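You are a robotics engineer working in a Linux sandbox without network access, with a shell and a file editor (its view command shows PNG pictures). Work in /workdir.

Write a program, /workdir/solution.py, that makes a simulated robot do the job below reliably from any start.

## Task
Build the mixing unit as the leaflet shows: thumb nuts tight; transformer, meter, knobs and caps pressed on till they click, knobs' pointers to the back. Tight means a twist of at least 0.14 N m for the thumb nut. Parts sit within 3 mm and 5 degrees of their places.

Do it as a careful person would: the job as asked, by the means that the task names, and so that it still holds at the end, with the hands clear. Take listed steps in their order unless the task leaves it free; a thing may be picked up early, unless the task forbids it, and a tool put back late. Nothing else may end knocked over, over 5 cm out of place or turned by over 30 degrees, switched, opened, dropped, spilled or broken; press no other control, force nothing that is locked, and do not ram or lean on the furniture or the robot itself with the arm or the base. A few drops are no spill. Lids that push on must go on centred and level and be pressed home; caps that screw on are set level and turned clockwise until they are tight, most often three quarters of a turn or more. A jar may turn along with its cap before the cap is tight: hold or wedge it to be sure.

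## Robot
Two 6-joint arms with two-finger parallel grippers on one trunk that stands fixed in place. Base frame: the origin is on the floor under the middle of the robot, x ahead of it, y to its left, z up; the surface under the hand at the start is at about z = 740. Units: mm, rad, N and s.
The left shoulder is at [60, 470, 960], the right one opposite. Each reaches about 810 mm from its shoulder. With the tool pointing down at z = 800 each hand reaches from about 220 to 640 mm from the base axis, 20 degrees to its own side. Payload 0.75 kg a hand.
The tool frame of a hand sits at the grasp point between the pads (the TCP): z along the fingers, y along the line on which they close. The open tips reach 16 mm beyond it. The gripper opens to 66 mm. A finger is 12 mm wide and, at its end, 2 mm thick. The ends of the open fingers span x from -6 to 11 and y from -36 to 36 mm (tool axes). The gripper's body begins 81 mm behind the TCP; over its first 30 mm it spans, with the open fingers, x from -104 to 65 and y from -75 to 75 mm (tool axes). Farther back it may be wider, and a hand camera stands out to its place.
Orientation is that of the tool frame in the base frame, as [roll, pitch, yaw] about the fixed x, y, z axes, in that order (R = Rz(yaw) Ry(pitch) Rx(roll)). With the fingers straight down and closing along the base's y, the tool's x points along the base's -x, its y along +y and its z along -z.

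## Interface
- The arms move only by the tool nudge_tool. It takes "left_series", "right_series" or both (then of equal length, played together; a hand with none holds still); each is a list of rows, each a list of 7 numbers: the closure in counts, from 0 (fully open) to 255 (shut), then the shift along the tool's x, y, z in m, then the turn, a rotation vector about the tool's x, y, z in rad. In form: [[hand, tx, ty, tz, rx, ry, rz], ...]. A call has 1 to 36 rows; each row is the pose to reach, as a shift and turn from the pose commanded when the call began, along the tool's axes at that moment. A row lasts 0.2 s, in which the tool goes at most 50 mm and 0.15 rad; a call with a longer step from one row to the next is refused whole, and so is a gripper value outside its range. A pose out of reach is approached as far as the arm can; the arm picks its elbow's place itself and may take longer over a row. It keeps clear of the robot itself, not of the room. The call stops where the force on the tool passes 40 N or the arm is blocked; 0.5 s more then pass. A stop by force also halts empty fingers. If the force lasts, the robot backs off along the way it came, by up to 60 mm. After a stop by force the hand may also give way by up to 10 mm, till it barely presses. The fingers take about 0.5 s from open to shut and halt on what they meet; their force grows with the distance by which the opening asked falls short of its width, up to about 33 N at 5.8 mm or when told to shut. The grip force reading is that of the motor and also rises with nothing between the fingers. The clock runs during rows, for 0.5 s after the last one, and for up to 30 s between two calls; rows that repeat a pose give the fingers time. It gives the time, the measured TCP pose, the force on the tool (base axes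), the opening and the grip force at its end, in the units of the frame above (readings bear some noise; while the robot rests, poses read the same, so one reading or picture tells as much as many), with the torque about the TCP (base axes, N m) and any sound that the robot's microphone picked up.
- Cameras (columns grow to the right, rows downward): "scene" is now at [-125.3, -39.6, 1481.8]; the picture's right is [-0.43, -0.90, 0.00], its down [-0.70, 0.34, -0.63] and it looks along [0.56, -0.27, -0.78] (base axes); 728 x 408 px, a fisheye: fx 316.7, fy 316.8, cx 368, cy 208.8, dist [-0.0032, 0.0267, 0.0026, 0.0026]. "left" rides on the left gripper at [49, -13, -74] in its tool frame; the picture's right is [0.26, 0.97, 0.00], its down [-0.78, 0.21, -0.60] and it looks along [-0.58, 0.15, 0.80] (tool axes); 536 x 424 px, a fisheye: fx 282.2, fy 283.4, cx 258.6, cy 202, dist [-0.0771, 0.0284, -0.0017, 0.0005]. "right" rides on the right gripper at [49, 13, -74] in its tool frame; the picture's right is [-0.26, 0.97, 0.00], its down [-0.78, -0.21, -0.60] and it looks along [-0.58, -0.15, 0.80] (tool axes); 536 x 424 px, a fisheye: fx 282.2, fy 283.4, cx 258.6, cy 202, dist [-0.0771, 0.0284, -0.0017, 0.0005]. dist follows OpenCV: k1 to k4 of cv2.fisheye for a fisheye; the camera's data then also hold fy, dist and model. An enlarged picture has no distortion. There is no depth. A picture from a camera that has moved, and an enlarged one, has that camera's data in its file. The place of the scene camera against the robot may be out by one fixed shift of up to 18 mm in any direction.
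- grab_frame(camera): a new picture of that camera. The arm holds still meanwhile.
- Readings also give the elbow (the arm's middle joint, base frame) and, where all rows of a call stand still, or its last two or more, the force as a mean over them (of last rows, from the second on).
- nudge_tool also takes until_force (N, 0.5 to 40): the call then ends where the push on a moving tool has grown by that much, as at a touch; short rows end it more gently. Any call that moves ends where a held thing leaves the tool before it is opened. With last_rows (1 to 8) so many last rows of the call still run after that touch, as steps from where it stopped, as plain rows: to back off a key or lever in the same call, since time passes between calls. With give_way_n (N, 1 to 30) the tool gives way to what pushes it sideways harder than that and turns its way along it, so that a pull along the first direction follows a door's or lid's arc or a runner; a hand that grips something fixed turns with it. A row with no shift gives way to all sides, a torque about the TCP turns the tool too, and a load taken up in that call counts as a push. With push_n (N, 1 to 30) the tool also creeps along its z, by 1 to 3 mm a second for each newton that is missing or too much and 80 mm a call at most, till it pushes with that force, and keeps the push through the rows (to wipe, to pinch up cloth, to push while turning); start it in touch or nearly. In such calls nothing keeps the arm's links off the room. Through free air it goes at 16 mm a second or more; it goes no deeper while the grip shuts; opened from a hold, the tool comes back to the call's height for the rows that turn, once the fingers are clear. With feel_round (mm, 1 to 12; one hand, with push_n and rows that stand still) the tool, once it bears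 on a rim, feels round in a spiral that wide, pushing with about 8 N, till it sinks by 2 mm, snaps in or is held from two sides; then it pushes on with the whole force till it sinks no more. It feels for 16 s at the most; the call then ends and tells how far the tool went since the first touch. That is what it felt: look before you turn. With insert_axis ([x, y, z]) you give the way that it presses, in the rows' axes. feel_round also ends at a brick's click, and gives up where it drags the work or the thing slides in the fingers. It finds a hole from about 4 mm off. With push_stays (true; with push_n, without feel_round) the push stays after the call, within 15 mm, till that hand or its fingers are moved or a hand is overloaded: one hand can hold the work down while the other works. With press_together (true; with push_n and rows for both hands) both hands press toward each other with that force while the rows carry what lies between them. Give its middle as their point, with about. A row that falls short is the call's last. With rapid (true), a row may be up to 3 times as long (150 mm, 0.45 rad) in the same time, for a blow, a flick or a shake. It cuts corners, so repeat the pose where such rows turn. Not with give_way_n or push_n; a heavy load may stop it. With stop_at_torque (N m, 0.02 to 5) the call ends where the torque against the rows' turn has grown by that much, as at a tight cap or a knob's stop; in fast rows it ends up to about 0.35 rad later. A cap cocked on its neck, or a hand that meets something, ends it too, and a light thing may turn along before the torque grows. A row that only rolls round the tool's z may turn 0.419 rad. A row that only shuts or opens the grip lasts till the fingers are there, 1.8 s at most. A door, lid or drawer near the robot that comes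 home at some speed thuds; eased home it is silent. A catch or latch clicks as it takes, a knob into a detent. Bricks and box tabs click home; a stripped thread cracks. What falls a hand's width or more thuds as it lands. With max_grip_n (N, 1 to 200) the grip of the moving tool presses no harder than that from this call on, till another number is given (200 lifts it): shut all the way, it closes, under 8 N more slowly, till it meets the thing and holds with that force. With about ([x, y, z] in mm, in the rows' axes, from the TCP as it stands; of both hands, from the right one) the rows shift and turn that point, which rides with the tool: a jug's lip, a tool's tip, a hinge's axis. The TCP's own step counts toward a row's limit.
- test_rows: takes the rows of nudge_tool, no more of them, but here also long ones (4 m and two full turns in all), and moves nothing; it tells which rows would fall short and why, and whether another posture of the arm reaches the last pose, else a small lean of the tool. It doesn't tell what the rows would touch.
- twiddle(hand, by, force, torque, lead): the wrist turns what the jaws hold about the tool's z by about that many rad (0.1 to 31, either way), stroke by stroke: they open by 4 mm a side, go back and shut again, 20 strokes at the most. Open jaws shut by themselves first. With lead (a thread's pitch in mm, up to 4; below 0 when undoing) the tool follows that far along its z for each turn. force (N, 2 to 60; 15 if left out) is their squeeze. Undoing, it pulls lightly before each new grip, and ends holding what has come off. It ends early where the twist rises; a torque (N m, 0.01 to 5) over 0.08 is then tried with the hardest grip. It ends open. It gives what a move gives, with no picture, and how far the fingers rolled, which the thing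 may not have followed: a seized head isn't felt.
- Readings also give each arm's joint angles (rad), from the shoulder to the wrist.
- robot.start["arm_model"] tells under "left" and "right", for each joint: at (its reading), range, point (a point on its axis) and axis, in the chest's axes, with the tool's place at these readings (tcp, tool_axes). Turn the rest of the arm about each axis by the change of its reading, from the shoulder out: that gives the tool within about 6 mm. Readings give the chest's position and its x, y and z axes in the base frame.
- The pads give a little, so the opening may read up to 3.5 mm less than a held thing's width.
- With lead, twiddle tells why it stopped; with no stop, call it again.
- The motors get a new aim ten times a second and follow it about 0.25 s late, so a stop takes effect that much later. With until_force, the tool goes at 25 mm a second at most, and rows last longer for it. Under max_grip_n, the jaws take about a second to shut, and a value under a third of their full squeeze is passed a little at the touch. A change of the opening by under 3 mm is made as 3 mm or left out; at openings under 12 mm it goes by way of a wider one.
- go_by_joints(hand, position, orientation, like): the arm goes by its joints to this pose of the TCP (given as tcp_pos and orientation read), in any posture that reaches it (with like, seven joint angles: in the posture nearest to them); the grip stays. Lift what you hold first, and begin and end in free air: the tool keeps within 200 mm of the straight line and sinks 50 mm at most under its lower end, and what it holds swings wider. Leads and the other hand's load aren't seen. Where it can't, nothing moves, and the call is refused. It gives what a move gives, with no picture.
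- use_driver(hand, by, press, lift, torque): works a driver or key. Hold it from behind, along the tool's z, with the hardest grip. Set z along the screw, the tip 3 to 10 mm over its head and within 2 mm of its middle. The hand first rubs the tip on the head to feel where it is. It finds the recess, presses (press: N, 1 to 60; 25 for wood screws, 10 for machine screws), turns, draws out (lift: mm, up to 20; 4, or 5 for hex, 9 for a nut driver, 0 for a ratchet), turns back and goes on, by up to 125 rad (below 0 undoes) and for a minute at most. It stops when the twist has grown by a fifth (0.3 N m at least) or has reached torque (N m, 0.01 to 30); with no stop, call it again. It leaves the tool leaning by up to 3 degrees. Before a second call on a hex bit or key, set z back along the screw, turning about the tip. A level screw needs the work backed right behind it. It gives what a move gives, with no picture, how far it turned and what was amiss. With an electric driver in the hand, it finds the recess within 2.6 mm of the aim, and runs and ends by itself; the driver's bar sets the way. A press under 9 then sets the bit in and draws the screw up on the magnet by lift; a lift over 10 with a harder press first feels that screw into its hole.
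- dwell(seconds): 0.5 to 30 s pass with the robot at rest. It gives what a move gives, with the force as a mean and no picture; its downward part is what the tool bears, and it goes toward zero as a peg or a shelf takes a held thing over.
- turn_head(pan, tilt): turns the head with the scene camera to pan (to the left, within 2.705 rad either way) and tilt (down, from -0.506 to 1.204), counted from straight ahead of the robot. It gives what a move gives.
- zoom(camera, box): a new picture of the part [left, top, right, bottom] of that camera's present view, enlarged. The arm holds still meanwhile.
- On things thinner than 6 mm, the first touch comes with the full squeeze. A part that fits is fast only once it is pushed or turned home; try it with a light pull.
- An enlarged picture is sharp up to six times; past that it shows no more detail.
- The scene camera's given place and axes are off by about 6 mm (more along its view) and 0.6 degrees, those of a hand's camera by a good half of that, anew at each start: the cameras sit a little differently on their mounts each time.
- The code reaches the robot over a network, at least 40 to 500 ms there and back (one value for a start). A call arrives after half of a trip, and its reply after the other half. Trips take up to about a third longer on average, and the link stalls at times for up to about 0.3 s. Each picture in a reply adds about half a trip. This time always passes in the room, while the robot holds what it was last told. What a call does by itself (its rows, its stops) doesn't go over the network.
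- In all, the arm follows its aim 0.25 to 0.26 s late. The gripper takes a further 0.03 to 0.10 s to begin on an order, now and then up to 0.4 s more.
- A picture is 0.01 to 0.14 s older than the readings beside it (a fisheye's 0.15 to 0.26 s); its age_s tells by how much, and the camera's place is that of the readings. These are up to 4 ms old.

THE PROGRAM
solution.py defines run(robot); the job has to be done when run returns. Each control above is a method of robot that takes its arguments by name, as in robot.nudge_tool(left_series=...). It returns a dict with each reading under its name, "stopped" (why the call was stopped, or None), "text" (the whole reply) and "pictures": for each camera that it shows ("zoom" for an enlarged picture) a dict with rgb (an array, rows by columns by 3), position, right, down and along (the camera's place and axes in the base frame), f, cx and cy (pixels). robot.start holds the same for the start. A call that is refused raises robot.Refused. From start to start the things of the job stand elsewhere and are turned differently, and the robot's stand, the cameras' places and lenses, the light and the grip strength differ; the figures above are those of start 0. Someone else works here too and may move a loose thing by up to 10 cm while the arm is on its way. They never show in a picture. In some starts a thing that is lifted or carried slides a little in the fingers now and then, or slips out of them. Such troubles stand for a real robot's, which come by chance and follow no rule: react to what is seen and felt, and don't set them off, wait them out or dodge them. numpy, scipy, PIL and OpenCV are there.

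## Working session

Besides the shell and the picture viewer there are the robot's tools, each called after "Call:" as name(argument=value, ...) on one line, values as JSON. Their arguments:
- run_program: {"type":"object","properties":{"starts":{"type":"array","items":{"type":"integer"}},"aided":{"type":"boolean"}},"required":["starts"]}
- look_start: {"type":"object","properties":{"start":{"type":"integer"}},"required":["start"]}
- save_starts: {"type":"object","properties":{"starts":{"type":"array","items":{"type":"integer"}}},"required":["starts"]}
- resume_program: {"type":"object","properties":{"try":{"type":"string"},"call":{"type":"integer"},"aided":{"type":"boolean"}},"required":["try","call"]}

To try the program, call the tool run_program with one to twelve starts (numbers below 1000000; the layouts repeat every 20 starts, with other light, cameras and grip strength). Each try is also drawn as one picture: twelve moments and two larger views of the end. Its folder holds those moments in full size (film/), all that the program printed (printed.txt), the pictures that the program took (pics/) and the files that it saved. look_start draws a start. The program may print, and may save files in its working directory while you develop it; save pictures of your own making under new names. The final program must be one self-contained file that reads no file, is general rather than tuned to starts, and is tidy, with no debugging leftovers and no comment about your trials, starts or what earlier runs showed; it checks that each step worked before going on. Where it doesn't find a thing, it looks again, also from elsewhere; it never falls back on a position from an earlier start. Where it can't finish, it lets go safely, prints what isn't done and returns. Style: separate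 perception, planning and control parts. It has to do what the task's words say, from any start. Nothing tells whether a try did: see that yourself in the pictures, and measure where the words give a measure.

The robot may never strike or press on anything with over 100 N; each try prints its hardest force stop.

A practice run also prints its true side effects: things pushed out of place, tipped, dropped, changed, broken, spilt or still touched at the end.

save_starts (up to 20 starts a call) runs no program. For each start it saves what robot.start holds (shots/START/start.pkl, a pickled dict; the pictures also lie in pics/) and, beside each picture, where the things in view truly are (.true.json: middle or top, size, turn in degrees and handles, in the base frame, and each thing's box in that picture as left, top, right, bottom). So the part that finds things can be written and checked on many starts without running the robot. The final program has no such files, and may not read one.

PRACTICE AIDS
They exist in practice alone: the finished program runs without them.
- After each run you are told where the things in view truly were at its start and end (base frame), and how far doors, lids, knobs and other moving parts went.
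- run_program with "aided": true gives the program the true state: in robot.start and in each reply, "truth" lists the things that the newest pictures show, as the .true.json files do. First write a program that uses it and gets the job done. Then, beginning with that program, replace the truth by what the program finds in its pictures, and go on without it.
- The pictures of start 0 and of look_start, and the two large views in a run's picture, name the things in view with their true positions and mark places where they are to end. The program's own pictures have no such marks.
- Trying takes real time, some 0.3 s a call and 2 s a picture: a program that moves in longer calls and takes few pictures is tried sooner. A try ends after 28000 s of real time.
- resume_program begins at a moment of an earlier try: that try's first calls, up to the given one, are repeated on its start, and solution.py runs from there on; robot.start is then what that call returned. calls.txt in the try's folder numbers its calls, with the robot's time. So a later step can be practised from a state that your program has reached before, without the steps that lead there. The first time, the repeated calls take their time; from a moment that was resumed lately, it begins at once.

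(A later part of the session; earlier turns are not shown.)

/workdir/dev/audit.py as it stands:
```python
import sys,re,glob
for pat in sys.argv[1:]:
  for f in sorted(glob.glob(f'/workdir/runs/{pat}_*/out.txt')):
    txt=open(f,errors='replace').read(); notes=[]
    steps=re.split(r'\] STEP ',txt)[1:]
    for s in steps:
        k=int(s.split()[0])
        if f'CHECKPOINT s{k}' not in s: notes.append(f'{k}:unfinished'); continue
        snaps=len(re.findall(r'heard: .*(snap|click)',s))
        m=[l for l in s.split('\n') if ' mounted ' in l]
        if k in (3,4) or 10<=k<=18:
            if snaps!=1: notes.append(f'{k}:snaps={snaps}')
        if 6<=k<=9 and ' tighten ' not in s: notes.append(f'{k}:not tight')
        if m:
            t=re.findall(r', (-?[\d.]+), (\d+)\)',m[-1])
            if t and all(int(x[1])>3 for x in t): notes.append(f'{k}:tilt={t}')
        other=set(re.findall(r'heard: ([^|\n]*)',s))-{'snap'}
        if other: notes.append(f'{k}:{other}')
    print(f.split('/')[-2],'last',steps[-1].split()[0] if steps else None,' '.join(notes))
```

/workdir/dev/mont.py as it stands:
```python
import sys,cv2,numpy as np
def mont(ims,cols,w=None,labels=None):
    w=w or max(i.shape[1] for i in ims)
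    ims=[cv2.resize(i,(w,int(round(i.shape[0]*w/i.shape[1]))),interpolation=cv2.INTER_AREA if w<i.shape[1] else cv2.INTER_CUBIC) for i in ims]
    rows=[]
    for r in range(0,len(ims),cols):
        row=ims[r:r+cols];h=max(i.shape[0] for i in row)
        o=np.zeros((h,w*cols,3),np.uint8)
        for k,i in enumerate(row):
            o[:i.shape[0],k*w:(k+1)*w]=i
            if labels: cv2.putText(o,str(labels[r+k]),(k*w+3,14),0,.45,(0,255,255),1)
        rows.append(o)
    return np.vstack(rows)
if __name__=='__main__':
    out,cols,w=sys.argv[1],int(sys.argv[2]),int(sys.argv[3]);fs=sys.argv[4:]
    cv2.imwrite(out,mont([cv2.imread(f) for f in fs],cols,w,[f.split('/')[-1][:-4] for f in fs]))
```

Call:
run_program(starts=[4001,4004,4011,4016,5001,5003,5004], aided=true)

```text
start 4001: the program ran to its end; ended at 1659 s after 806 calls; force stops 0; side effects: none; picture: runs/057_start4001/film.png
truly, at the start (base frame, mm): circuit board middle [534.0, 57.0, 771.0], turned -90.0 degrees; mixing unit panel middle [529.0, -548.0, 766.0], turned -90.0 degrees; copper transformer middle [443.0, 222.0, 751.0], turned 2.0 degrees; level meter middle [358.0, 116.0, 760.0], turned 151.0 degrees; gain knob middle [292.0, -702.0, 748.0], turned -14.0 degrees; fader cap middle [373.0, -670.0, 755.0], turned 38.0 degrees; thumb nut middle [389.0, 204.0, 750.0], turned -175.0 degrees; gain knob middle [273.0, -499.0, 750.0], turned -97.0 degrees; fader cap middle [346.0, -622.0, 755.0], turned -11.0 degrees; thumb nut middle [395.0, 23.0, 754.0], turned 8.0 degrees; gain knob middle [332.0, -469.0, 756.0], turned -132.0 degrees; fader cap middle [387.0, -439.0, 755.0], turned 117.0 degrees; thumb nut middle [296.0, 85.0, 754.0], turned -162.0 degrees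; gain knob middle [301.0, -657.0, 756.0], turned 135.0 degrees; fader cap middle [410.0, -487.0, 755.0], turned -146.0 degrees; thumb nut middle [317.0, -38.0, 754.0], turned 67.0 degrees
truly, at the end (base frame, mm): circuit board middle [447.0, -249.0, 783.0], turned -91.0 degrees; mixing unit panel middle [529.0, -548.0, 766.0], turned -90.0 degrees; level meter middle [473.0, -323.0, 779.0], turned -91.0 degrees; gain knob middle [292.0, -702.0, 748.0], turned -14.0 degrees; fader cap middle [373.0, -670.0, 755.0], turned 38.0 degrees; thumb nut middle [389.0, 204.0, 750.0], turned -175.0 degrees; gain knob middle [273.0, -499.0, 750.0], turned -97.0 degrees; fader cap middle [346.0, -622.0, 755.0], turned -11.0 degrees; thumb nut middle [395.0, 23.0, 754.0], turned 8.0 degrees; fader cap middle [387.0, -439.0, 755.0], turned 117.0 degrees; thumb nut middle [296.0, 85.0, 754.0], turned -162.0 degrees; gain knob middle [301.0, -657.0, 756.0], turned 135.0 degrees; thumb nut middle [317.0, -38.0, 754.0], turned 67.0 degrees; master knob middle [391.0, -81.0, 756.0], turned -141.0 degrees
truly, parts that move: teal mailer left front ear turns from 90 (shut) to 0 (open) degrees: -0 at the start, -0 to -0 on the way, -0 at the end; teal mailer front wall turns from 90 (shut) to 0 (open) degrees: 0 at the start, 0 to 0 on the way, 0 at the end
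Trouble: the arm was stopped on its way.
Trouble: the transformer was on its head.
Trouble: the hand was stopped on its way.
Trouble: the hand was stopped on its way.
Trouble: no transformer is to be seen.
Trouble: no transformer is to be seen.

start 4004: the program ran to its end; ended at 2847 s after 1226 calls; force stops 0; side effects: none; picture: runs/057_start4004/film.png
truly, at the start (base frame, mm): circuit board middle [534.0, 57.0, 771.0], turned -90.0 degrees; mixing unit panel middle [529.0, -548.0, 766.0], turned -90.0 degrees; copper transformer middle [270.0, 151.0, 751.0], turned -92.0 degrees; level meter middle [366.0, 105.0, 760.0], turned 146.0 degrees; gain knob middle [389.0, -488.0, 756.0], turned 165.0 degrees; fader cap middle [330.0, -649.0, 755.0], turned -131.0 degrees; thumb nut middle [330.0, 59.0, 754.0], turned -138.0 degrees; gain knob middle [297.0, -440.0, 756.0], turned -124.0 degrees; fader cap middle [408.0, -582.0, 755.0], turned -73.0 degrees; thumb nut middle [454.0, 186.0, 754.0], turned 95.0 degrees; gain knob middle [389.0, -676.0, 756.0], turned 4.0 degrees; fader cap middle [337.0, -517.0, 755.0], turned 12.0 degrees; thumb nut middle [335.0, 181.0, 754.0], turned 110.0 degrees; gain knob middle [404.0, -638.0, 756.0], turned -17.0 degrees; fader cap middle [297.0, -493.0, 755.0], turned -61.0 degrees; thumb nut middle [300.0, -30.0, 754.0], turned 0.0 degrees
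truly, at the end (base frame, mm): circuit board middle [441.0, -249.0, 783.0], turned -91.0 degrees; mixing unit panel middle [529.0, -548.0, 766.0], turned -90.0 degrees; copper transformer middle [591.0, -277.0, 760.0], turned 133.0 degrees; level meter middle [467.0, -323.0, 779.0], turned -90.0 degrees; gain knob middle [389.0, -488.0, 756.0], turned 165.0 degrees; fader cap middle [330.0, -649.0, 755.0], turned -131.0 degrees; thumb nut middle [415.0, 39.0, 754.0], turned -138.0 degrees; gain knob middle [297.0, -440.0, 756.0], turned -124.0 degrees; fader cap middle [408.0, -582.0, 755.0], turned -73.0 degrees; thumb nut middle [454.0, 186.0, 754.0], turned 95.0 degrees; gain knob middle [389.0, -676.0, 756.0], turned 4.0 degrees; fader cap middle [337.0, -517.0, 755.0], turned 12.0 degrees; thumb nut middle [335.0, 181.0, 754.0], turned 110.0 degrees; gain knob middle [404.0, -638.0, 756.0], turned -17.0 degrees; fader cap middle [297.0, -493.0, 755.0], turned -61.0 degrees; thumb nut middle [300.0, -30.0, 754.0], turned 0.0 degrees
truly, parts that move: teal mailer front wall turns from 90 (shut) to 0 (open) degrees: 0 at the start, 0 to 0 on the way, 0 at the end
Trouble: the arm was stopped on its way.
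Trouble: the transformer does not come to stand within reach.
Trouble: the arm was stopped on its way.
Trouble: the transformer does not come to stand within reach.
Trouble: the transformer does not come to stand within reach.
Trouble: the transformer does not come to stand within reach.

start 4011: the program ran to its end; ended at 1123 s after 558 calls; force stops 0; side effects: none; picture: runs/057_start4011/film.png
truly, at the start (base frame, mm): circuit board middle [484.0, 107.0, 771.0], turned -90.0 degrees; mixing unit panel middle [479.0, -498.0, 766.0], turned -90.0 degrees; copper transformer middle [371.0, 195.0, 760.0], turned 11.0 degrees; level meter middle [372.0, 119.0, 760.0], turned -35.0 degrees; gain knob middle [265.0, -655.0, 750.0], turned -174.0 degrees; fader cap middle [306.0, -643.0, 754.0], turned 40.0 degrees; thumb nut middle [414.0, 251.0, 749.0], turned 55.0 degrees; gain knob middle [346.0, -572.0, 756.0], turned 150.0 degrees; fader cap middle [312.0, -506.0, 755.0], turned -111.0 degrees; thumb nut middle [323.0, 103.0, 754.0], turned -12.0 degrees; gain knob middle [269.0, -558.0, 756.0], turned 170.0 degrees; fader cap middle [264.0, -596.0, 755.0], turned -107.0 degrees; thumb nut middle [293.0, 176.0, 754.0], turned -54.0 degrees; gain knob middle [264.0, -511.0, 756.0], turned -114.0 degrees; fader cap middle [349.0, -469.0, 755.0], turned -107.0 degrees; thumb nut middle [300.0, 259.0, 750.0], turned 8.0 degrees
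truly, at the end (base frame, mm): circuit board middle [398.0, -199.0, 783.0], turned -92.0 degrees; mixing unit panel middle [479.0, -498.0, 766.0], turned -90.0 degrees; copper transformer middle [457.0, -175.0, 774.0], turned -157.0 degrees; level meter middle [424.0, -274.0, 779.0], turned -92.0 degrees; gain knob middle [265.0, -655.0, 750.0], turned -174.0 degrees; fader cap middle [306.0, -647.0, 752.0], turned 52.0 degrees; gain knob middle [346.0, -572.0, 756.0], turned 150.0 degrees; fader cap middle [312.0, -506.0, 755.0], turned -111.0 degrees; thumb nut middle [323.0, 103.0, 754.0], turned -12.0 degrees; gain knob middle [269.0, -558.0, 756.0], turned 170.0 degrees; fader cap middle [264.0, -596.0, 755.0], turned -107.0 degrees; thumb nut middle [293.0, 176.0, 754.0], turned -54.0 degrees; gain knob middle [264.0, -511.0, 756.0], turned -114.0 degrees; fader cap middle [349.0, -469.0, 755.0], turned -107.0 degrees; thumb nut middle [300.0, 259.0, 750.0], turned 8.0 degrees; master knob middle [359.0, -19.0, 756.0], turned 125.0 degrees
Trouble: the transformer was on its head.
Trouble: the hand was stopped on its way.

start 4016: the program ran to its end; ended at 1755 s after 824 calls; force stops 0; side effects: none; picture: runs/057_start4016/film.png
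truly, at the start (base frame, mm): circuit board middle [584.0, 57.0, 771.0], turned -90.0 degrees; mixing unit panel middle [579.0, -548.0, 766.0], turned -90.0 degrees; copper transformer middle [423.0, 184.0, 760.0], turned -52.0 degrees; level meter middle [478.0, 189.0, 760.0], turned -9.0 degrees; gain knob middle [423.0, -577.0, 756.0], turned 14.0 degrees; fader cap middle [396.0, -630.0, 755.0], turned -79.0 degrees; thumb nut middle [359.0, 158.0, 754.0], turned 131.0 degrees; gain knob middle [439.0, -433.0, 756.0], turned -98.0 degrees; fader cap middle [323.0, -554.0, 747.0], turned -36.0 degrees; thumb nut middle [340.0, 36.0, 754.0], turned 125.0 degrees; gain knob middle [454.0, -656.0, 756.0], turned 95.0 degrees; fader cap middle [377.0, -707.0, 747.0], turned -113.0 degrees; thumb nut middle [412.0, 39.0, 754.0], turned 31.0 degrees; gain knob middle [375.0, -568.0, 756.0], turned -135.0 degrees; fader cap middle [354.0, -433.0, 755.0], turned -128.0 degrees; thumb nut middle [483.0, 70.0, 754.0], turned 95.0 degrees
truly, at the end (base frame, mm): circuit board middle [437.0, -247.0, 783.0], turned -91.0 degrees; mixing unit panel middle [579.0, -548.0, 766.0], turned -90.0 degrees; copper transformer middle [573.0, -367.0, 759.0], turned 177.0 degrees; level meter middle [463.0, -322.0, 779.0], turned -91.0 degrees; gain knob middle [423.0, -577.0, 756.0], turned 14.0 degrees; fader cap middle [396.0, -630.0, 755.0], turned -79.0 degrees; thumb nut middle [359.0, 158.0, 754.0], turned 131.0 degrees; gain knob middle [439.0, -433.0, 756.0], turned -98.0 degrees; fader cap middle [323.0, -554.0, 747.0], turned -36.0 degrees; thumb nut middle [340.0, 36.0, 754.0], turned 125.0 degrees; gain knob middle [454.0, -656.0, 756.0], turned 94.0 degrees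; fader cap middle [377.0, -707.0, 747.0], turned -113.0 degrees; thumb nut middle [412.0, 39.0, 754.0], turned 30.0 degrees; gain knob middle [375.0, -568.0, 756.0], turned -135.0 degrees; fader cap middle [354.0, -433.0, 755.0], turned -128.0 degrees; thumb nut middle [483.0, 70.0, 754.0], turned 95.0 degrees
Trouble: the transformer is not where it was.
Trouble: the transformer was on its head.
Trouble: no transformer is to be seen.
Trouble: no transformer is to be seen.
Trouble: no transformer is to be seen.
Trouble: no transformer is to be seen.

start 5001: the program ran to its end; ended at 742 s after 451 calls; force stops 0; side effects: none; picture: runs/057_start5001/film.png
truly, at the start (base frame, mm): circuit board middle [534.0, 57.0, 771.0], turned -90.0 degrees; mixing unit panel middle [529.0, -548.0, 766.0], turned -90.0 degrees; copper transformer middle [443.0, 222.0, 751.0], turned 2.0 degrees; level meter middle [358.0, 116.0, 760.0], turned 151.0 degrees; gain knob middle [292.0, -702.0, 748.0], turned -14.0 degrees; fader cap middle [373.0, -670.0, 755.0], turned 38.0 degrees; thumb nut middle [389.0, 204.0, 750.0], turned -175.0 degrees; gain knob middle [273.0, -499.0, 750.0], turned -97.0 degrees; fader cap middle [346.0, -622.0, 755.0], turned -11.0 degrees; thumb nut middle [395.0, 23.0, 754.0], turned 8.0 degrees; gain knob middle [332.0, -469.0, 756.0], turned -132.0 degrees; fader cap middle [387.0, -439.0, 755.0], turned 117.0 degrees; thumb nut middle [296.0, 85.0, 754.0], turned -162.0 degrees; gain knob middle [301.0, -657.0, 756.0], turned 135.0 degrees; fader cap middle [410.0, -487.0, 755.0], turned -146.0 degrees; thumb nut middle [317.0, -38.0, 754.0], turned 67.0 degrees
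truly, at the end (base frame, mm): circuit board middle [448.0, -249.0, 783.0], turned -91.0 degrees; mixing unit panel middle [529.0, -548.0, 766.0], turned -90.0 degrees; copper transformer middle [507.0, -224.0, 774.0], turned 43.0 degrees; level meter middle [475.0, -323.0, 779.0], turned -91.0 degrees; gain knob middle [292.0, -702.0, 748.0], turned -14.0 degrees; fader cap middle [373.0, -670.0, 755.0], turned 38.0 degrees; thumb nut middle [389.0, 204.0, 750.0], turned -175.0 degrees; gain knob middle [273.0, -499.0, 750.0], turned -97.0 degrees; fader cap middle [346.0, -622.0, 755.0], turned -11.0 degrees; thumb nut middle [395.0, 23.0, 754.0], turned 8.0 degrees; thumb nut middle [296.0, 85.0, 754.0], turned -162.0 degrees; gain knob middle [301.0, -657.0, 756.0], turned 135.0 degrees; thumb nut middle [317.0, -38.0, 754.0], turned 67.0 degrees; master knob middle [391.0, -81.0, 756.0], turned -141.0 degrees
truly, parts that move: teal mailer front wall turns from 90 (shut) to 0 (open) degrees: 0 at the start, 0 to 0 on the way, 0 at the end; teal mailer left front ear turns from 90 (shut) to 0 (open) degrees: -0 at the start, -0 to -0 on the way, -0 at the end
Trouble: the hand was stopped on its way.

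start 5003: the program ran to its end; ended at 683 s after 405 calls; force stops 0; side effects: none; picture: runs/057_start5003/film.png
truly, at the start (base frame, mm): circuit board middle [534.0, 107.0, 771.0], turned -90.0 degrees; mixing unit panel middle [529.0, -498.0, 766.0], turned -90.0 degrees; copper transformer middle [349.0, 260.0, 751.0], turned -1.0 degrees; level meter middle [386.0, 104.0, 760.0], turned -3.0 degrees; gain knob middle [358.0, -445.0, 756.0], turned -38.0 degrees; fader cap middle [298.0, -498.0, 755.0], turned 117.0 degrees; thumb nut middle [426.0, 149.0, 754.0], turned 133.0 degrees; gain knob middle [414.0, -394.0, 756.0], turned -178.0 degrees; fader cap middle [305.0, -612.0, 755.0], turned -131.0 degrees; thumb nut middle [382.0, 195.0, 754.0], turned 58.0 degrees; gain knob middle [390.0, -633.0, 756.0], turned -141.0 degrees; fader cap middle [315.0, -552.0, 755.0], turned 113.0 degrees; thumb nut middle [385.0, 57.0, 754.0], turned 28.0 degrees; gain knob middle [347.0, -506.0, 756.0], turned -57.0 degrees; fader cap middle [331.0, -398.0, 755.0], turned -101.0 degrees; thumb nut middle [315.0, 155.0, 754.0], turned 148.0 degrees
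truly, at the end (base frame, mm): circuit board middle [403.0, -196.0, 783.0], turned -92.0 degrees; mixing unit panel middle [529.0, -498.0, 766.0], turned -90.0 degrees; copper transformer middle [462.0, -173.0, 774.0], turned 42.0 degrees; level meter middle [428.0, -271.0, 779.0], turned -92.0 degrees; gain knob middle [358.0, -445.0, 756.0], turned -38.0 degrees; fader cap middle [298.0, -498.0, 755.0], turned 117.0 degrees; thumb nut middle [426.0, 149.0, 754.0], turned 133.0 degrees; gain knob middle [414.0, -394.0, 756.0], turned -178.0 degrees; fader cap middle [305.0, -612.0, 755.0], turned -131.0 degrees; thumb nut middle [382.0, 195.0, 754.0], turned 58.0 degrees; gain knob middle [390.0, -633.0, 756.0], turned -141.0 degrees; fader cap middle [315.0, -552.0, 755.0], turned 113.0 degrees; thumb nut middle [385.0, 57.0, 754.0], turned 28.0 degrees; gain knob middle [347.0, -506.0, 756.0], turned -57.0 degrees; fader cap middle [331.0, -398.0, 755.0], turned -101.0 degrees; thumb nut middle [315.0, 155.0, 754.0], turned 148.0 degrees

start 5004: the program ran to its end; ended at 616 s after 352 calls; force stops 0; side effects: none; picture: runs/057_start5004/film.png
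truly, at the start (base frame, mm): circuit board middle [534.0, 57.0, 771.0], turned -90.0 degrees; mixing unit panel middle [529.0, -548.0, 766.0], turned -90.0 degrees; copper transformer middle [270.0, 151.0, 751.0], turned -92.0 degrees; level meter middle [366.0, 105.0, 760.0], turned 146.0 degrees; gain knob middle [389.0, -488.0, 756.0], turned 165.0 degrees; fader cap middle [330.0, -649.0, 755.0], turned -131.0 degrees; thumb nut middle [330.0, 59.0, 754.0], turned -138.0 degrees; gain knob middle [297.0, -440.0, 756.0], turned -124.0 degrees; fader cap middle [408.0, -582.0, 755.0], turned -73.0 degrees; thumb nut middle [454.0, 186.0, 754.0], turned 95.0 degrees; gain knob middle [389.0, -676.0, 756.0], turned 4.0 degrees; fader cap middle [337.0, -517.0, 755.0], turned 12.0 degrees; thumb nut middle [335.0, 181.0, 754.0], turned 110.0 degrees; gain knob middle [404.0, -638.0, 756.0], turned -17.0 degrees; fader cap middle [297.0, -493.0, 755.0], turned -61.0 degrees; thumb nut middle [300.0, -30.0, 754.0], turned 0.0 degrees
truly, at the end (base frame, mm): circuit board middle [441.0, -249.0, 783.0], turned -91.0 degrees; mixing unit panel middle [529.0, -548.0, 766.0], turned -90.0 degrees; copper transformer middle [499.0, -224.0, 774.0], turned -144.0 degrees; level meter middle [467.0, -323.0, 779.0], turned -91.0 degrees; fader cap middle [330.0, -649.0, 755.0], turned -131.0 degrees; thumb nut middle [330.0, 59.0, 754.0], turned -138.0 degrees; gain knob middle [297.0, -440.0, 756.0], turned -124.0 degrees; fader cap middle [408.0, -582.0, 755.0], turned -73.0 degrees; thumb nut middle [454.0, 186.0, 754.0], turned 95.0 degrees; gain knob middle [389.0, -676.0, 756.0], turned 4.0 degrees; fader cap middle [337.0, -517.0, 755.0], turned 12.0 degrees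; thumb nut middle [335.0, 181.0, 754.0], turned 110.0 degrees; gain knob middle [404.0, -638.0, 756.0], turned -17.0 degrees; fader cap middle [297.0, -493.0, 755.0], turned -61.0 degrees; thumb nut middle [300.0, -30.0, 754.0], turned 0.0 degrees; master knob middle [397.0, -34.0, 756.0], turned -119.0 degrees
```

```bash
cd /workdir; python3 dev/audit.py 057; for s in 4001 4016; do echo == $s; grep -a -v "settle\|withheld\|parts \[\|regrip\|at grip\|press \|sight\|refound\|seat \|sunk" runs/057_start$s/out.txt | awk '/STEP 4/,/END/' | cut -c1-165 | head -62; done
```

```text
057_start4001 last 4 4:unfinished
057_start4004 last 4 4:unfinished
057_start4011 last 4 
057_start4016 last 4 4:unfinished
057_start5001 last 4 
057_start5003 last 4 
057_start5004 last 4 
== 4001
[247 445s] STEP 4 transformer
[247 445s] case needs 0 [-1. -0. -0.]
[253 453s]     view left ('transformer', 0.91, 67, array([447.4, 226. , 751.5]), 90, 24, 99)
[258 461s]     view left ('thumb nut', 0.92, 70, array([394. , 210.8, 749.8]), 90, 50, 105)
[258 467s] relay transformer left 2.84 [34, 42] [337.28  39.15 750.35] 0.9702957262759965
[264 473s]     track 0.79 [ 0.93  0.16 -0.29 14.89  0.54 -9.45]
[272 482s]     hold 0.74 [-0.53 -0.5  -0.63  1.16 -2.   -1.79] 20.5 32.3
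[274 485s]    >> nudge_tool stopped in row 19 (left hand): the held thing left the tool; the commanded pose is now the measured one
[274 485s] TROUBLE the arm was stopped on its way
[283 511s] case needs 0 [-1. -0. -0.]
[288 518s]     view left ('transformer', 0.91, 69, array([322.3,  37.5, 759.7]), 90, 42, 99)
[293 523s]     view left ('thumb nut', 0.94, 86, array([302.7,  88.6, 756.5]), 1, 68, 120)
[293 529s] relay transformer left 2.14 [34, 42] [322.32  29.58 750.35] 0.9702957262759965
[298 534s]     track 0.82 [ -0.18  -0.43  -0.52  -1.14 -16.85  -2.54]
[305 543s]     hold 0.78 [-0.47 -0.01  0.7   2.47 -0.8   3.89] 20.5 31.9
[309 549s]     put [-0.87  2.94 -0.79 12.61  0.11 -3.32]
[317 556s]     view left ('transformer', 0.82, 66, array([322.9,  32.9, 760.3]), 1, 50, 99)
[317 559s] fit transformer 0.33 0
[325 566s]     track 0.77 [ -1.09   1.6   -0.03 -21.59  23.93  -0.79]
[333 575s]     hold 0.82 [  0.53  -0.06   0.13 -10.58   1.68   0.34] 20.5 31.9
[338 584s]     hold 0.78 [ 0.07 -0.13 -0.16 12.6   3.53 -0.47] 20.5 32.0
[354 617s]     hold 0.72 [-0.39 -0.02 -0.38  1.22  6.4  -0.03] 20.5 31.2
[358 623s]    mounted transformer [0.74, 0.75, 0.75] [-0.31  0.29  0.32 -8.69 25.74  0.09] [([505.0, -224.0, 774.0], [762.0, 786.0], 115.0, 180)]
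[373 647s]    mounted transformer [0.76, 0.76, 0.56] [ -0.79  -0.13  -0.88 -13.78  21.93   0.09] [([505.0, -224.0, 774.0], [762.0, 786.0], 114.0, 180)]
[373 647s] TAKE OFF
[378 732s]     track 0.8 [  1.13  -0.61  -0.33 -36.36 -37.26  -4.45]
[384 738s]     hold 0.93 [  1.82   0.14  -1.6  -22.35  65.04  -1.02] 20.5 32.2
[388 744s]     put [-1.57  0.53 -1.1  -0.99  8.07  6.5 ]
[390 745s] TROUBLE the transformer was on its head
[398 760s] case needs 0 [-1. -0. -0.]
[403 766s]     view right ('transformer', 0.81, 58, array([ 598.4, -289.1,  760.2]), 180, 36, 99)
[403 812s] relay transformer right 8.34 [0, 0] [ 600.73 -291.41  772.02] -1.0
[409 823s]     track 0.9 [  1.17  -0.77   0.29  -2.26   5.18 -29.52]
[416 827s]     hold 0.98 [ 0.27  0.15  0.9  -7.46 -2.22 -0.01] 20.5 32.0
[420 831s]     put [-1.22 -0.97  0.53 -2.04  6.74 -0.32]
[428 837s]     view right ('transformer', 0.8, 57, array([ 598.9, -290.5,  760.1]), 180, 47, 99)
[428 873s] relay transformer right 8.33 [0, 0] [ 600.73 -291.41  772.02] -1.0
[434 884s]     track 0.9 [  0.88  -0.98   0.24   2.86   2.96 -36.59]
[443 890s]     hold 0.92 [ -0.21   0.16   1.04 -10.    -7.65  -0.02] 20.5 31.9
[447 893s]     put [-1.64 -0.32 -0.6  -4.83  9.28  1.19]
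[454 899s]     view right ('transformer', 0.81, 60, array([ 598.9, -290. ,  760.1]), 180, 36, 99)
[454 951s] relay transformer right 8.42 [0, 0] [ 600.73 -291.41  772.02] -1.0
[460 962s]     track 0.9 [  1.04  -0.75   0.28  -1.66   2.93 -25.29]
[467 966s]     hold 0.97 [ 0.15  0.08  1.17 -9.36 -3.74  0.01] 20.5 32.2
[472 972s]     put [-1.96 -0.58 -0.64 -0.22 11.52 -1.4 ]
[479 978s]     view right ('transformer', 0.8, 60, array([ 596.8, -290.2,  760. ]), 179, 42, 99)
[479 1045s] relay transformer right 8.35 [1, 0] [ 600.73 -291.41  772.02] -1.0
[485 1057s]     track 0.89 [ 0.93 -0.63 -0.24 -2.97 -4.2  35.25]
[492 1061s]     hold 0.96 [ 0.11  0.09  0.37 -6.14 -5.03  0.04] 20.5 31.9
[496 1065s]     put [-1.2  -0.62 -0.23 -1.6   3.49  3.56]
[503 1072s]     view right ('transformer', 0.8, 57, array([ 599.8, -289.8,  760.1]), 180, 39, 99)
[503 1122s] relay transformer right 8.33 [0, 0] [ 600.73 -291.41  772.02] -1.0
[509 1132s]     track 0.89 [ 1.13 -1.26  0.23  5.69  3.62  2.61]
[517 1136s]     hold 0.94 [-0.06  0.04  0.95  4.37 -1.9   0.02] 20.5 32.2
[521 1140s]     put [-1.39 -0.53 -0.69 -3.07  9.51 -1.53]
[528 1144s]     view right ('transformer', 0.8, 59, array([ 598.7, -290. ,  760.1]), 180, 36, 99)
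[528 1186s] relay transformer right 8.4 [0, 0] [ 600.73 -291.41  772.02] -1.0
[534 1196s]     track 0.9 [  1.08  -0.9    0.23  -2.31   0.26 -14.16]
[543 1200s]     hold 0.93 [-0.13  0.13  1.12 -9.34 -5.8   0.04] 20.5 32.3
[547 1204s]     put [-2.12 -0.44 -0.88 -4.02 11.33  2.85]
[554 1209s]     view right ('transformer', 0.81, 60, array([ 597.8, -289.8,  760.2]), 180, 36, 99)
[554 1245s] relay transformer right 8.41 [0, 0] [ 600.73 -291.41  772.02] -0.9999999999999998
== 4016
[278 516s] STEP 4 transformer
[278 516s] case needs 0 [-1. -0. -0.]
[278 608s] relay transformer left 7.37 [40, 50] [375.96 -23.4  758.92] 6.123233995736761e-17
[285 623s]     track 0.14 [-1.56  0.78  0.01  8.21  5.28 36.03]
[285 623s] TROUBLE the transformer is not where it was
[293 638s] case needs 0 [-1. -0. -0.]
[298 644s]     view left ('transformer', 0.8, 75, array([418.7, 175.3, 759.9]), 180, 28, 99)
[298 715s] relay transformer left 7.22 [40, 50] [365.85 -31.56 758.95] 6.123233995736766e-17
[304 727s]     track 0.81 [   0.2    -0.33    0.08   27.99 -106.76 -202.59]
[311 732s]     hold 0.86 [  0.     0.67  -1.47 -57.48  50.96 -39.68] 20.4 28.7
[315 738s]     put [-0.79  1.01  0.77 12.8  -2.9   0.71]
[322 746s]     view left ('transformer', 0.89, 76, array([378.2, -37.8, 758.9]), 91, 25, 99)
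[322 750s] relay transformer right 2.91 [36, 42] [355.28 -62.75 750.36] 0.9702957262759965
[330 758s]     track 0.81 [-1.28 -0.51 -0.26  1.8   4.33  5.04]
[338 769s]     hold 0.75 [-1.57 -0.06  0.88 -5.63  6.2  -8.4 ] 20.4 28.7
[342 775s]     put [-2.3  -0.33 -1.72 -4.69 11.5   3.82]
[350 784s]     view right ('transformer', 0.78, 59, array([353.5, -63.4, 760.3]), 0, 64, 99)
[350 786s] fit transformer 0.29 0
[355 790s]     track 0.76 [   0.08   -0.26   -0.11   -5.05    5.48 -107.02]
[363 796s]     hold 0.79 [-0.6   0.05  0.31  0.64  0.37 -0.  ] 20.4 29.2
[368 803s]     hold 0.78 [-0.46 -0.26  0.83 15.05  0.87 -0.1 ] 20.4 28.9
[382 833s]     hold 0.69 [ -2.08  -0.3   -1.47   4.96 -54.48  -0.89] 20.4 28.6
[386 836s]    mounted transformer [0.74, 0.75, 0.42] [ -0.65  -0.23  -0.57 -15.75  28.78   0.11] [([495.0, -223.0, 774.0], [762.0, 786.0], 29.0, 180)]
[400 855s]    mounted transformer [0.76, 0.76, 0.77] [ -0.69  -0.28  -0.69 -14.54  31.51   0.08] [([495.0, -223.0, 774.0], [762.0, 786.0], 28.0, 180)]
[400 855s] TAKE OFF
[405 907s]     track 0.84 [  1.    -0.23  -0.05 -21.65 -35.05 -23.37]
[411 912s]     hold 0.95 [  1.1    0.06  -1.64 -24.53  65.48  -1.01] 20.4 29.2
[415 917s]     put [-2.21 -1.64 -1.03 -4.71 11.9  -1.14]
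[417 918s] TROUBLE the transformer was on its head
[425 928s] case needs 0 [-1. -0. -0.]
[430 936s]     view right ('master knob', 0.03, -29, array([ 594.9, -345.1,  762.3]), 95, 16, 0)
[439 945s]     view right ('transformer', 0.81, 56, array([ 630.8, -265.9,  760. ]), 180, 25, 99)
[439 1029s] relay transformer right 7.3 [50, 40] [ 564.52 -365.23  758.95] 6.123233995736766e-17
[445 1040s]     track 0.83 [  -1.07   -2.27    0.39    6.59   -0.72 -130.11]
[453 1047s]     hold 0.86 [-1.84 -0.1   3.38 -5.37 -5.07  6.33] 20.4 29.2
[457 1052s]     put [-2.42  0.53 -1.59  7.26  9.63 -3.06]
[464 1064s]     view right ('thumb nut', 0.65, 41, array([ 562.3, -369.8,  759.7]), 91, 24, 99)
[477 1082s]     view right ('transformer', 0.64, 45, array([ 561.7, -377. ,  759.7]), 89, 0, 99)
[481 1089s]     view right ('master knob', 0.11, -30, array([ 613.8, -324.5,  762. ]), 88, 1, 0)
[485 1095s]     view right ('green fader cap', 0.88, 79, array([ 364.5, -715.4,  747.3]), 89, 19, 99)
[491 1109s]     view left ('master knob', 0.46, 15, array([319.1, 106.4, 756.2]), 60, 22, 0)
[502 1129s]     view right ('transformer', 0.6, 41, array([ 561.7, -376.9,  759.7]), 89, 0, 99)
[514 1149s]     view right ('transformer', 0.65, 47, array([ 561.4, -376.9,  760.1]), 89, 0, 99)
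[518 1157s]     view right ('green fader cap', 0.86, 77, array([ 364.4, -715.4,  747.4]), 89, 22, 99)
[529 1174s]     view right ('transformer', 0.62, 41, array([ 561.8, -377. ,  759.9]), 89, 0, 99)
[541 1186s]     view right ('transformer', 0.64, 44, array([ 561.7, -377.1,  759.6]), 89, 0, 99)
[545 1192s]     view right ('green fader cap', 0.86, 78, array([ 364.4, -715.6,  747.2]), 89, 25, 99)
[556 1208s]     view right ('transformer', 0.62, 42, array([ 561.7, -377.1,  759.8]), 89, 0, 99)
[556 1208s] TROUBLE no transformer is to be seen
[564 1221s] case needs 0 [-1. -0. -0.]
[568 1227s]     view right ('transformer', 0.58, 44, array([ 561.8, -376.8,  759.9]), 89, 0, 99)
[580 1240s]     view right ('transformer', 0.64, 49, array([ 561.8, -377. ,  760. ]), 89, 0, 99)
[584 1247s]     view right ('green fader cap', 0.85, 75, array([ 364.5, -715.4,  747.2]), 89, 27, 99)
[595 1267s]     view right ('transformer', 0.63, 43, array([ 561.5, -377.1,  760.1]), 89, 0, 99)
[607 1281s]     view right ('transformer', 0.65, 50, array([ 561.6, -377.1,  760. ]), 89, 0, 99)
[611 1288s]     view right ('green fader cap', 0.84, 74, array([ 364.5, -715.6,  747.1]), 89, 23, 99)
[622 1309s]     view right ('transformer', 0.68, 40, array([ 562.5, -377.1,  759.7]), 89, 0, 99)
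[634 1325s]     view right ('transformer', 0.62, 45, array([ 561.6, -377.1,  759.7]), 89, 0, 99)
[638 1333s]     view right ('green fader cap', 0.87, 78, array([ 364.3, -715.5,  747.4]), 89, 25, 99)
[649 1352s]     view right ('transformer', 0.61, 42, array([ 561.5, -377.1,  759.7]), 89, 0, 99)
[649 1352s] TROUBLE no transformer is to be seen
[657 1364s] case needs 0 [-1. -0. -0.]
```

```bash
cd /workdir; for s in 4004; do echo == $s; grep -a -v "settle\|withheld\|parts \[\|regrip\|at grip\|press \|sight\|refound\|seat \|sunk\|  hold\|  put\|  track" runs/057_start$s/out.txt | awk '/STEP 4/,/END/' | cut -c1-165 | head -56; done
```

```text
== 4004
[250 418s] STEP 4 transformer
[250 418s] case needs 0 [-1. -0. -0.]
[256 426s]     view left ('transformer', 0.79, 54, array([280.3, 152.9, 751.5]), 97, 21, 99)
[261 450s]     view left ('thumb nut', 0.66, 30, array([303.8, 186.6, 760.7]), 68, 24, 99)
[261 454s] relay transformer left 2.75 [33, 50] [325.69  38.67 750.37] 0.9702957262759965
[285 477s]     view left ('transformer', 0.79, 59, array([322.8,  42.1, 760.1]), 1, 56, 99)
[285 479s] fit transformer 0.44 0
[324 542s]    mounted transformer [0.78, 0.78, 0.79] [ -0.05  -0.89   0.58 -12.69  28.83   0.06] [([499.0, -224.0, 774.0], [762.0, 786.0], -163.0, 180)]
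[339 566s]    mounted transformer [0.77, 0.78, 0.78] [-0.11 -0.37 -0.88 -9.04 25.88  0.07] [([499.0, -224.0, 774.0], [762.0, 786.0], -163.0, 180)]
[339 566s] TAKE OFF
[352 654s]    >> nudge_tool stopped in row 23 (right hand): the held thing left the tool; the commanded pose is now the measured one
[352 654s] TROUBLE the arm was stopped on its way
[361 675s] case needs 0 [-1. -0. -0.]
[366 682s]     view right ('transformer', 0.8, 60, array([ 605.3, -302.8,  760. ]), 180, 32, 99)
[366 743s] relay transformer right 8.35 [0, 0] [ 604.1  -304.56  772.06] -1.0
[390 772s]     view right ('transformer', 0.8, 57, array([ 602.5, -302. ,  760. ]), 180, 36, 99)
[390 831s] relay transformer right 8.4 [0, 0] [ 604.1  -304.56  772.06] -1.0
[414 854s]     view right ('transformer', 0.79, 58, array([ 601.6, -302.1,  760.2]), 180, 34, 99)
[414 918s] relay transformer right 8.34 [0, 0] [ 604.1  -304.56  772.06] -1.0
[438 941s]     view right ('transformer', 0.81, 60, array([ 602.8, -302.8,  760. ]), 180, 33, 99)
[438 1020s] relay transformer right 8.34 [0, 0] [ 604.1  -304.56  772.06] -1.0
[462 1043s]     view right ('transformer', 0.78, 58, array([ 603. , -303.2,  760. ]), 180, 37, 99)
[462 1110s] relay transformer right 8.34 [0, 0] [ 604.1  -304.56  772.06] -1.0
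[487 1134s]     view right ('transformer', 0.79, 58, array([ 602.5, -302.6,  760.1]), 180, 35, 99)
[487 1191s] relay transformer right 8.34 [0, 0] [ 604.1  -304.56  772.06] -1.0
[512 1215s]     view right ('transformer', 0.72, 64, array([ 606.2, -302.3,  759.9]), 180, 36, 99)
[512 1269s] relay transformer right 8.36 [0, 0] [ 604.1  -304.56  772.06] -1.0
[532 1292s] TROUBLE the transformer does not come to stand within reach
[540 1306s] case needs 0 [-1. -0. -0.]
[545 1311s]     view right ('transformer', 0.81, 60, array([ 603.9, -302.6,  760.2]), 179, 37, 99)
[545 1360s] relay transformer right 8.43 [1, 0] [ 604.1  -304.56  772.06] -1.0
[570 1390s]     view right ('transformer', 0.78, 58, array([ 602.6, -302. ,  759.9]), 179, 40, 99)
[570 1436s] relay transformer right 8.43 [1, 0] [ 604.1  -304.56  772.06] -1.0
[596 1474s]     view right ('transformer', 0.78, 58, array([ 604.9, -301.3,  760. ]), 179, 31, 99)
[596 1528s] relay transformer right 8.45 [1, 0] [ 604.1  -304.56  772.06] -1.0
[623 1560s]     view right ('transformer', 0.8, 61, array([ 601.4, -302.5,  760. ]), 180, 35, 99)
[623 1611s] relay transformer right 8.34 [0, 0] [ 604.1  -304.56  772.06] -1.0
[647 1638s]     view right ('transformer', 0.79, 59, array([ 601.1, -304. ,  760.2]), 180, 33, 99)
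[647 1687s] relay transformer right 8.45 [0, 0] [ 604.1  -304.56  772.06] -1.0
[662 1706s]    >> nudge_tool heard: thud | stopped in row 7 (right hand): the held thing left the tool; the commanded pose is now the measured one
[662 1706s] TROUBLE the arm was stopped on its way
[669 1717s] case needs 0 [-1. -0. -0.]
[674 1724s]     view right ('transformer', 0.79, 58, array([ 577.6, -274.7,  760.1]), 180, 24, 99)
[674 1774s] relay transformer right 8.36 [0, 0] [ 604.15 -274.56  772.06] -1.0
[698 1802s]     view right ('transformer', 0.79, 61, array([ 600.7, -271.8,  760.1]), 180, 34, 99)
[698 1851s] relay transformer right 8.46 [0, 0] [ 604.15 -274.56  772.06] -1.0
[724 1879s]     view right ('transformer', 0.78, 58, array([ 601.3, -273.1,  760.1]), 180, 40, 99)
[724 1933s] relay transformer right 8.51 [0, 0] [ 604.15 -274.56  772.06] -1.0
[750 1961s]     view right ('transformer', 0.79, 58, array([ 601.8, -272.6,  760.2]), 179, 40, 99)
[750 2014s] relay transformer right 8.53 [1, 0] [ 604.15 -274.56  772.06] -1.0
[775 2044s]     view right ('transformer', 0.8, 60, array([ 600.9, -271.8,  760. ]), 179, 36, 99)
[775 2092s] relay transformer right 8.54 [1, 0] [ 604.15 -274.56  772.06] -1.0
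[800 2121s]     view right ('transformer', 0.77, 60, array([ 601.6, -272.4,  760.1]), 180, 28, 99)
[800 2167s] relay transformer right 8.55 [0, 0] [ 604.15 -274.56  772.06] -1.0
[825 2192s]     view right ('transformer', 0.78, 59, array([ 603.7, -272.5,  760.2]), 180, 32, 99)
[825 2235s] relay transformer right 8.61 [0, 0] [ 604.15 -274.56  772.06] -1.0
```

```bash
cd /workdir; ls runs/057_start4016/ov | grep "04[67]\|051" ; python3 dev/mont.py /tmp/r97.png 3 536 runs/057_start4016/ov/0464_view.jpg runs/057_start4016/ov/0477_view.jpg runs/057_start4016/ov/0514_view.jpg; grep -a "view\|TROUBLE\|relay" runs/057_start4001/out.txt | tail -22 | cut -c1-150
```

```text
0464_view.jpg
0477_view.jpg
0514_view.jpg
0518_view.jpg
[621 1389s]     view right ('red gain knob', 0.91, 153, array([ 302.5, -697.3,  748. ]), 0, 87, 60)
[628 1401s]     view left ('thumb nut', 0.77, 33, array([296. , 137.2, 758.6]), 69, 24, 99)
[632 1410s]     view left ('yellow fader cap', 0.79, 49, array([297.3, 185. , 755.8]), 108, 16, 99)
[643 1434s]     view right ('transformer', 0.59, 40, array([ 604.2, -310.7,  759.3]), 85, 1, 99)
[656 1448s]     view right ('transformer', 0.62, 41, array([ 603.9, -310.8,  759.7]), 85, 1, 99)
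[660 1456s]     view right ('red gain knob', 0.91, 153, array([ 302.5, -697.4,  748. ]), 0, 87, 61)
[671 1478s]     view right ('transformer', 0.82, 37, array([ 604.3, -310. ,  758.9]), 88, 1, 99)
[683 1492s]     view right ('transformer', 0.58, 43, array([ 604. , -310.9,  759. ]), 86, 1, 99)
[687 1502s]     view right ('red gain knob', 0.91, 153, array([ 302.3, -697.4,  748. ]), 0, 87, 61)
[699 1523s]     view right ('transformer', 0.79, 37, array([ 604.6, -310. ,  758.8]), 88, 0, 99)
[699 1523s] TROUBLE no transformer is to be seen
[711 1543s]     view right ('transformer', 0.57, 41, array([ 604.1, -310.8,  759.3]), 85, 1, 99)
[724 1558s]     view right ('transformer', 0.61, 42, array([ 604.3, -310.6,  759. ]), 85, 1, 99)
[728 1566s]     view right ('red gain knob', 0.91, 152, array([ 302.4, -697.6,  748. ]), 0, 86, 60)
[740 1589s]     view right ('transformer', 0.62, 44, array([ 604.2, -310.9,  759.2]), 85, 1, 99)
[753 1604s]     view right ('transformer', 0.61, 43, array([ 604.6, -310.7,  759. ]), 85, 1, 99)
[757 1615s]     view right ('red gain knob', 0.91, 153, array([ 302.2, -697.6,  748. ]), 0, 87, 62)
[769 1636s]     view right ('transformer', 0.62, 38, array([ 603.9, -310.7,  760. ]), 85, 1, 99)
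[782 1651s]     view right ('transformer', 0.81, 37, array([ 604.5, -309.4,  758.9]), 87, 0, 99)
[786 1659s]     view right ('red gain knob', 0.91, 152, array([ 302.7, -697.7,  747.4]), 0, 90, 55)
[798 1677s]     view right ('transformer', 0.81, 38, array([ 604.2, -310. ,  758.9]), 86, 0, 99)
[798 1677s] TROUBLE no transformer is to be seen
```

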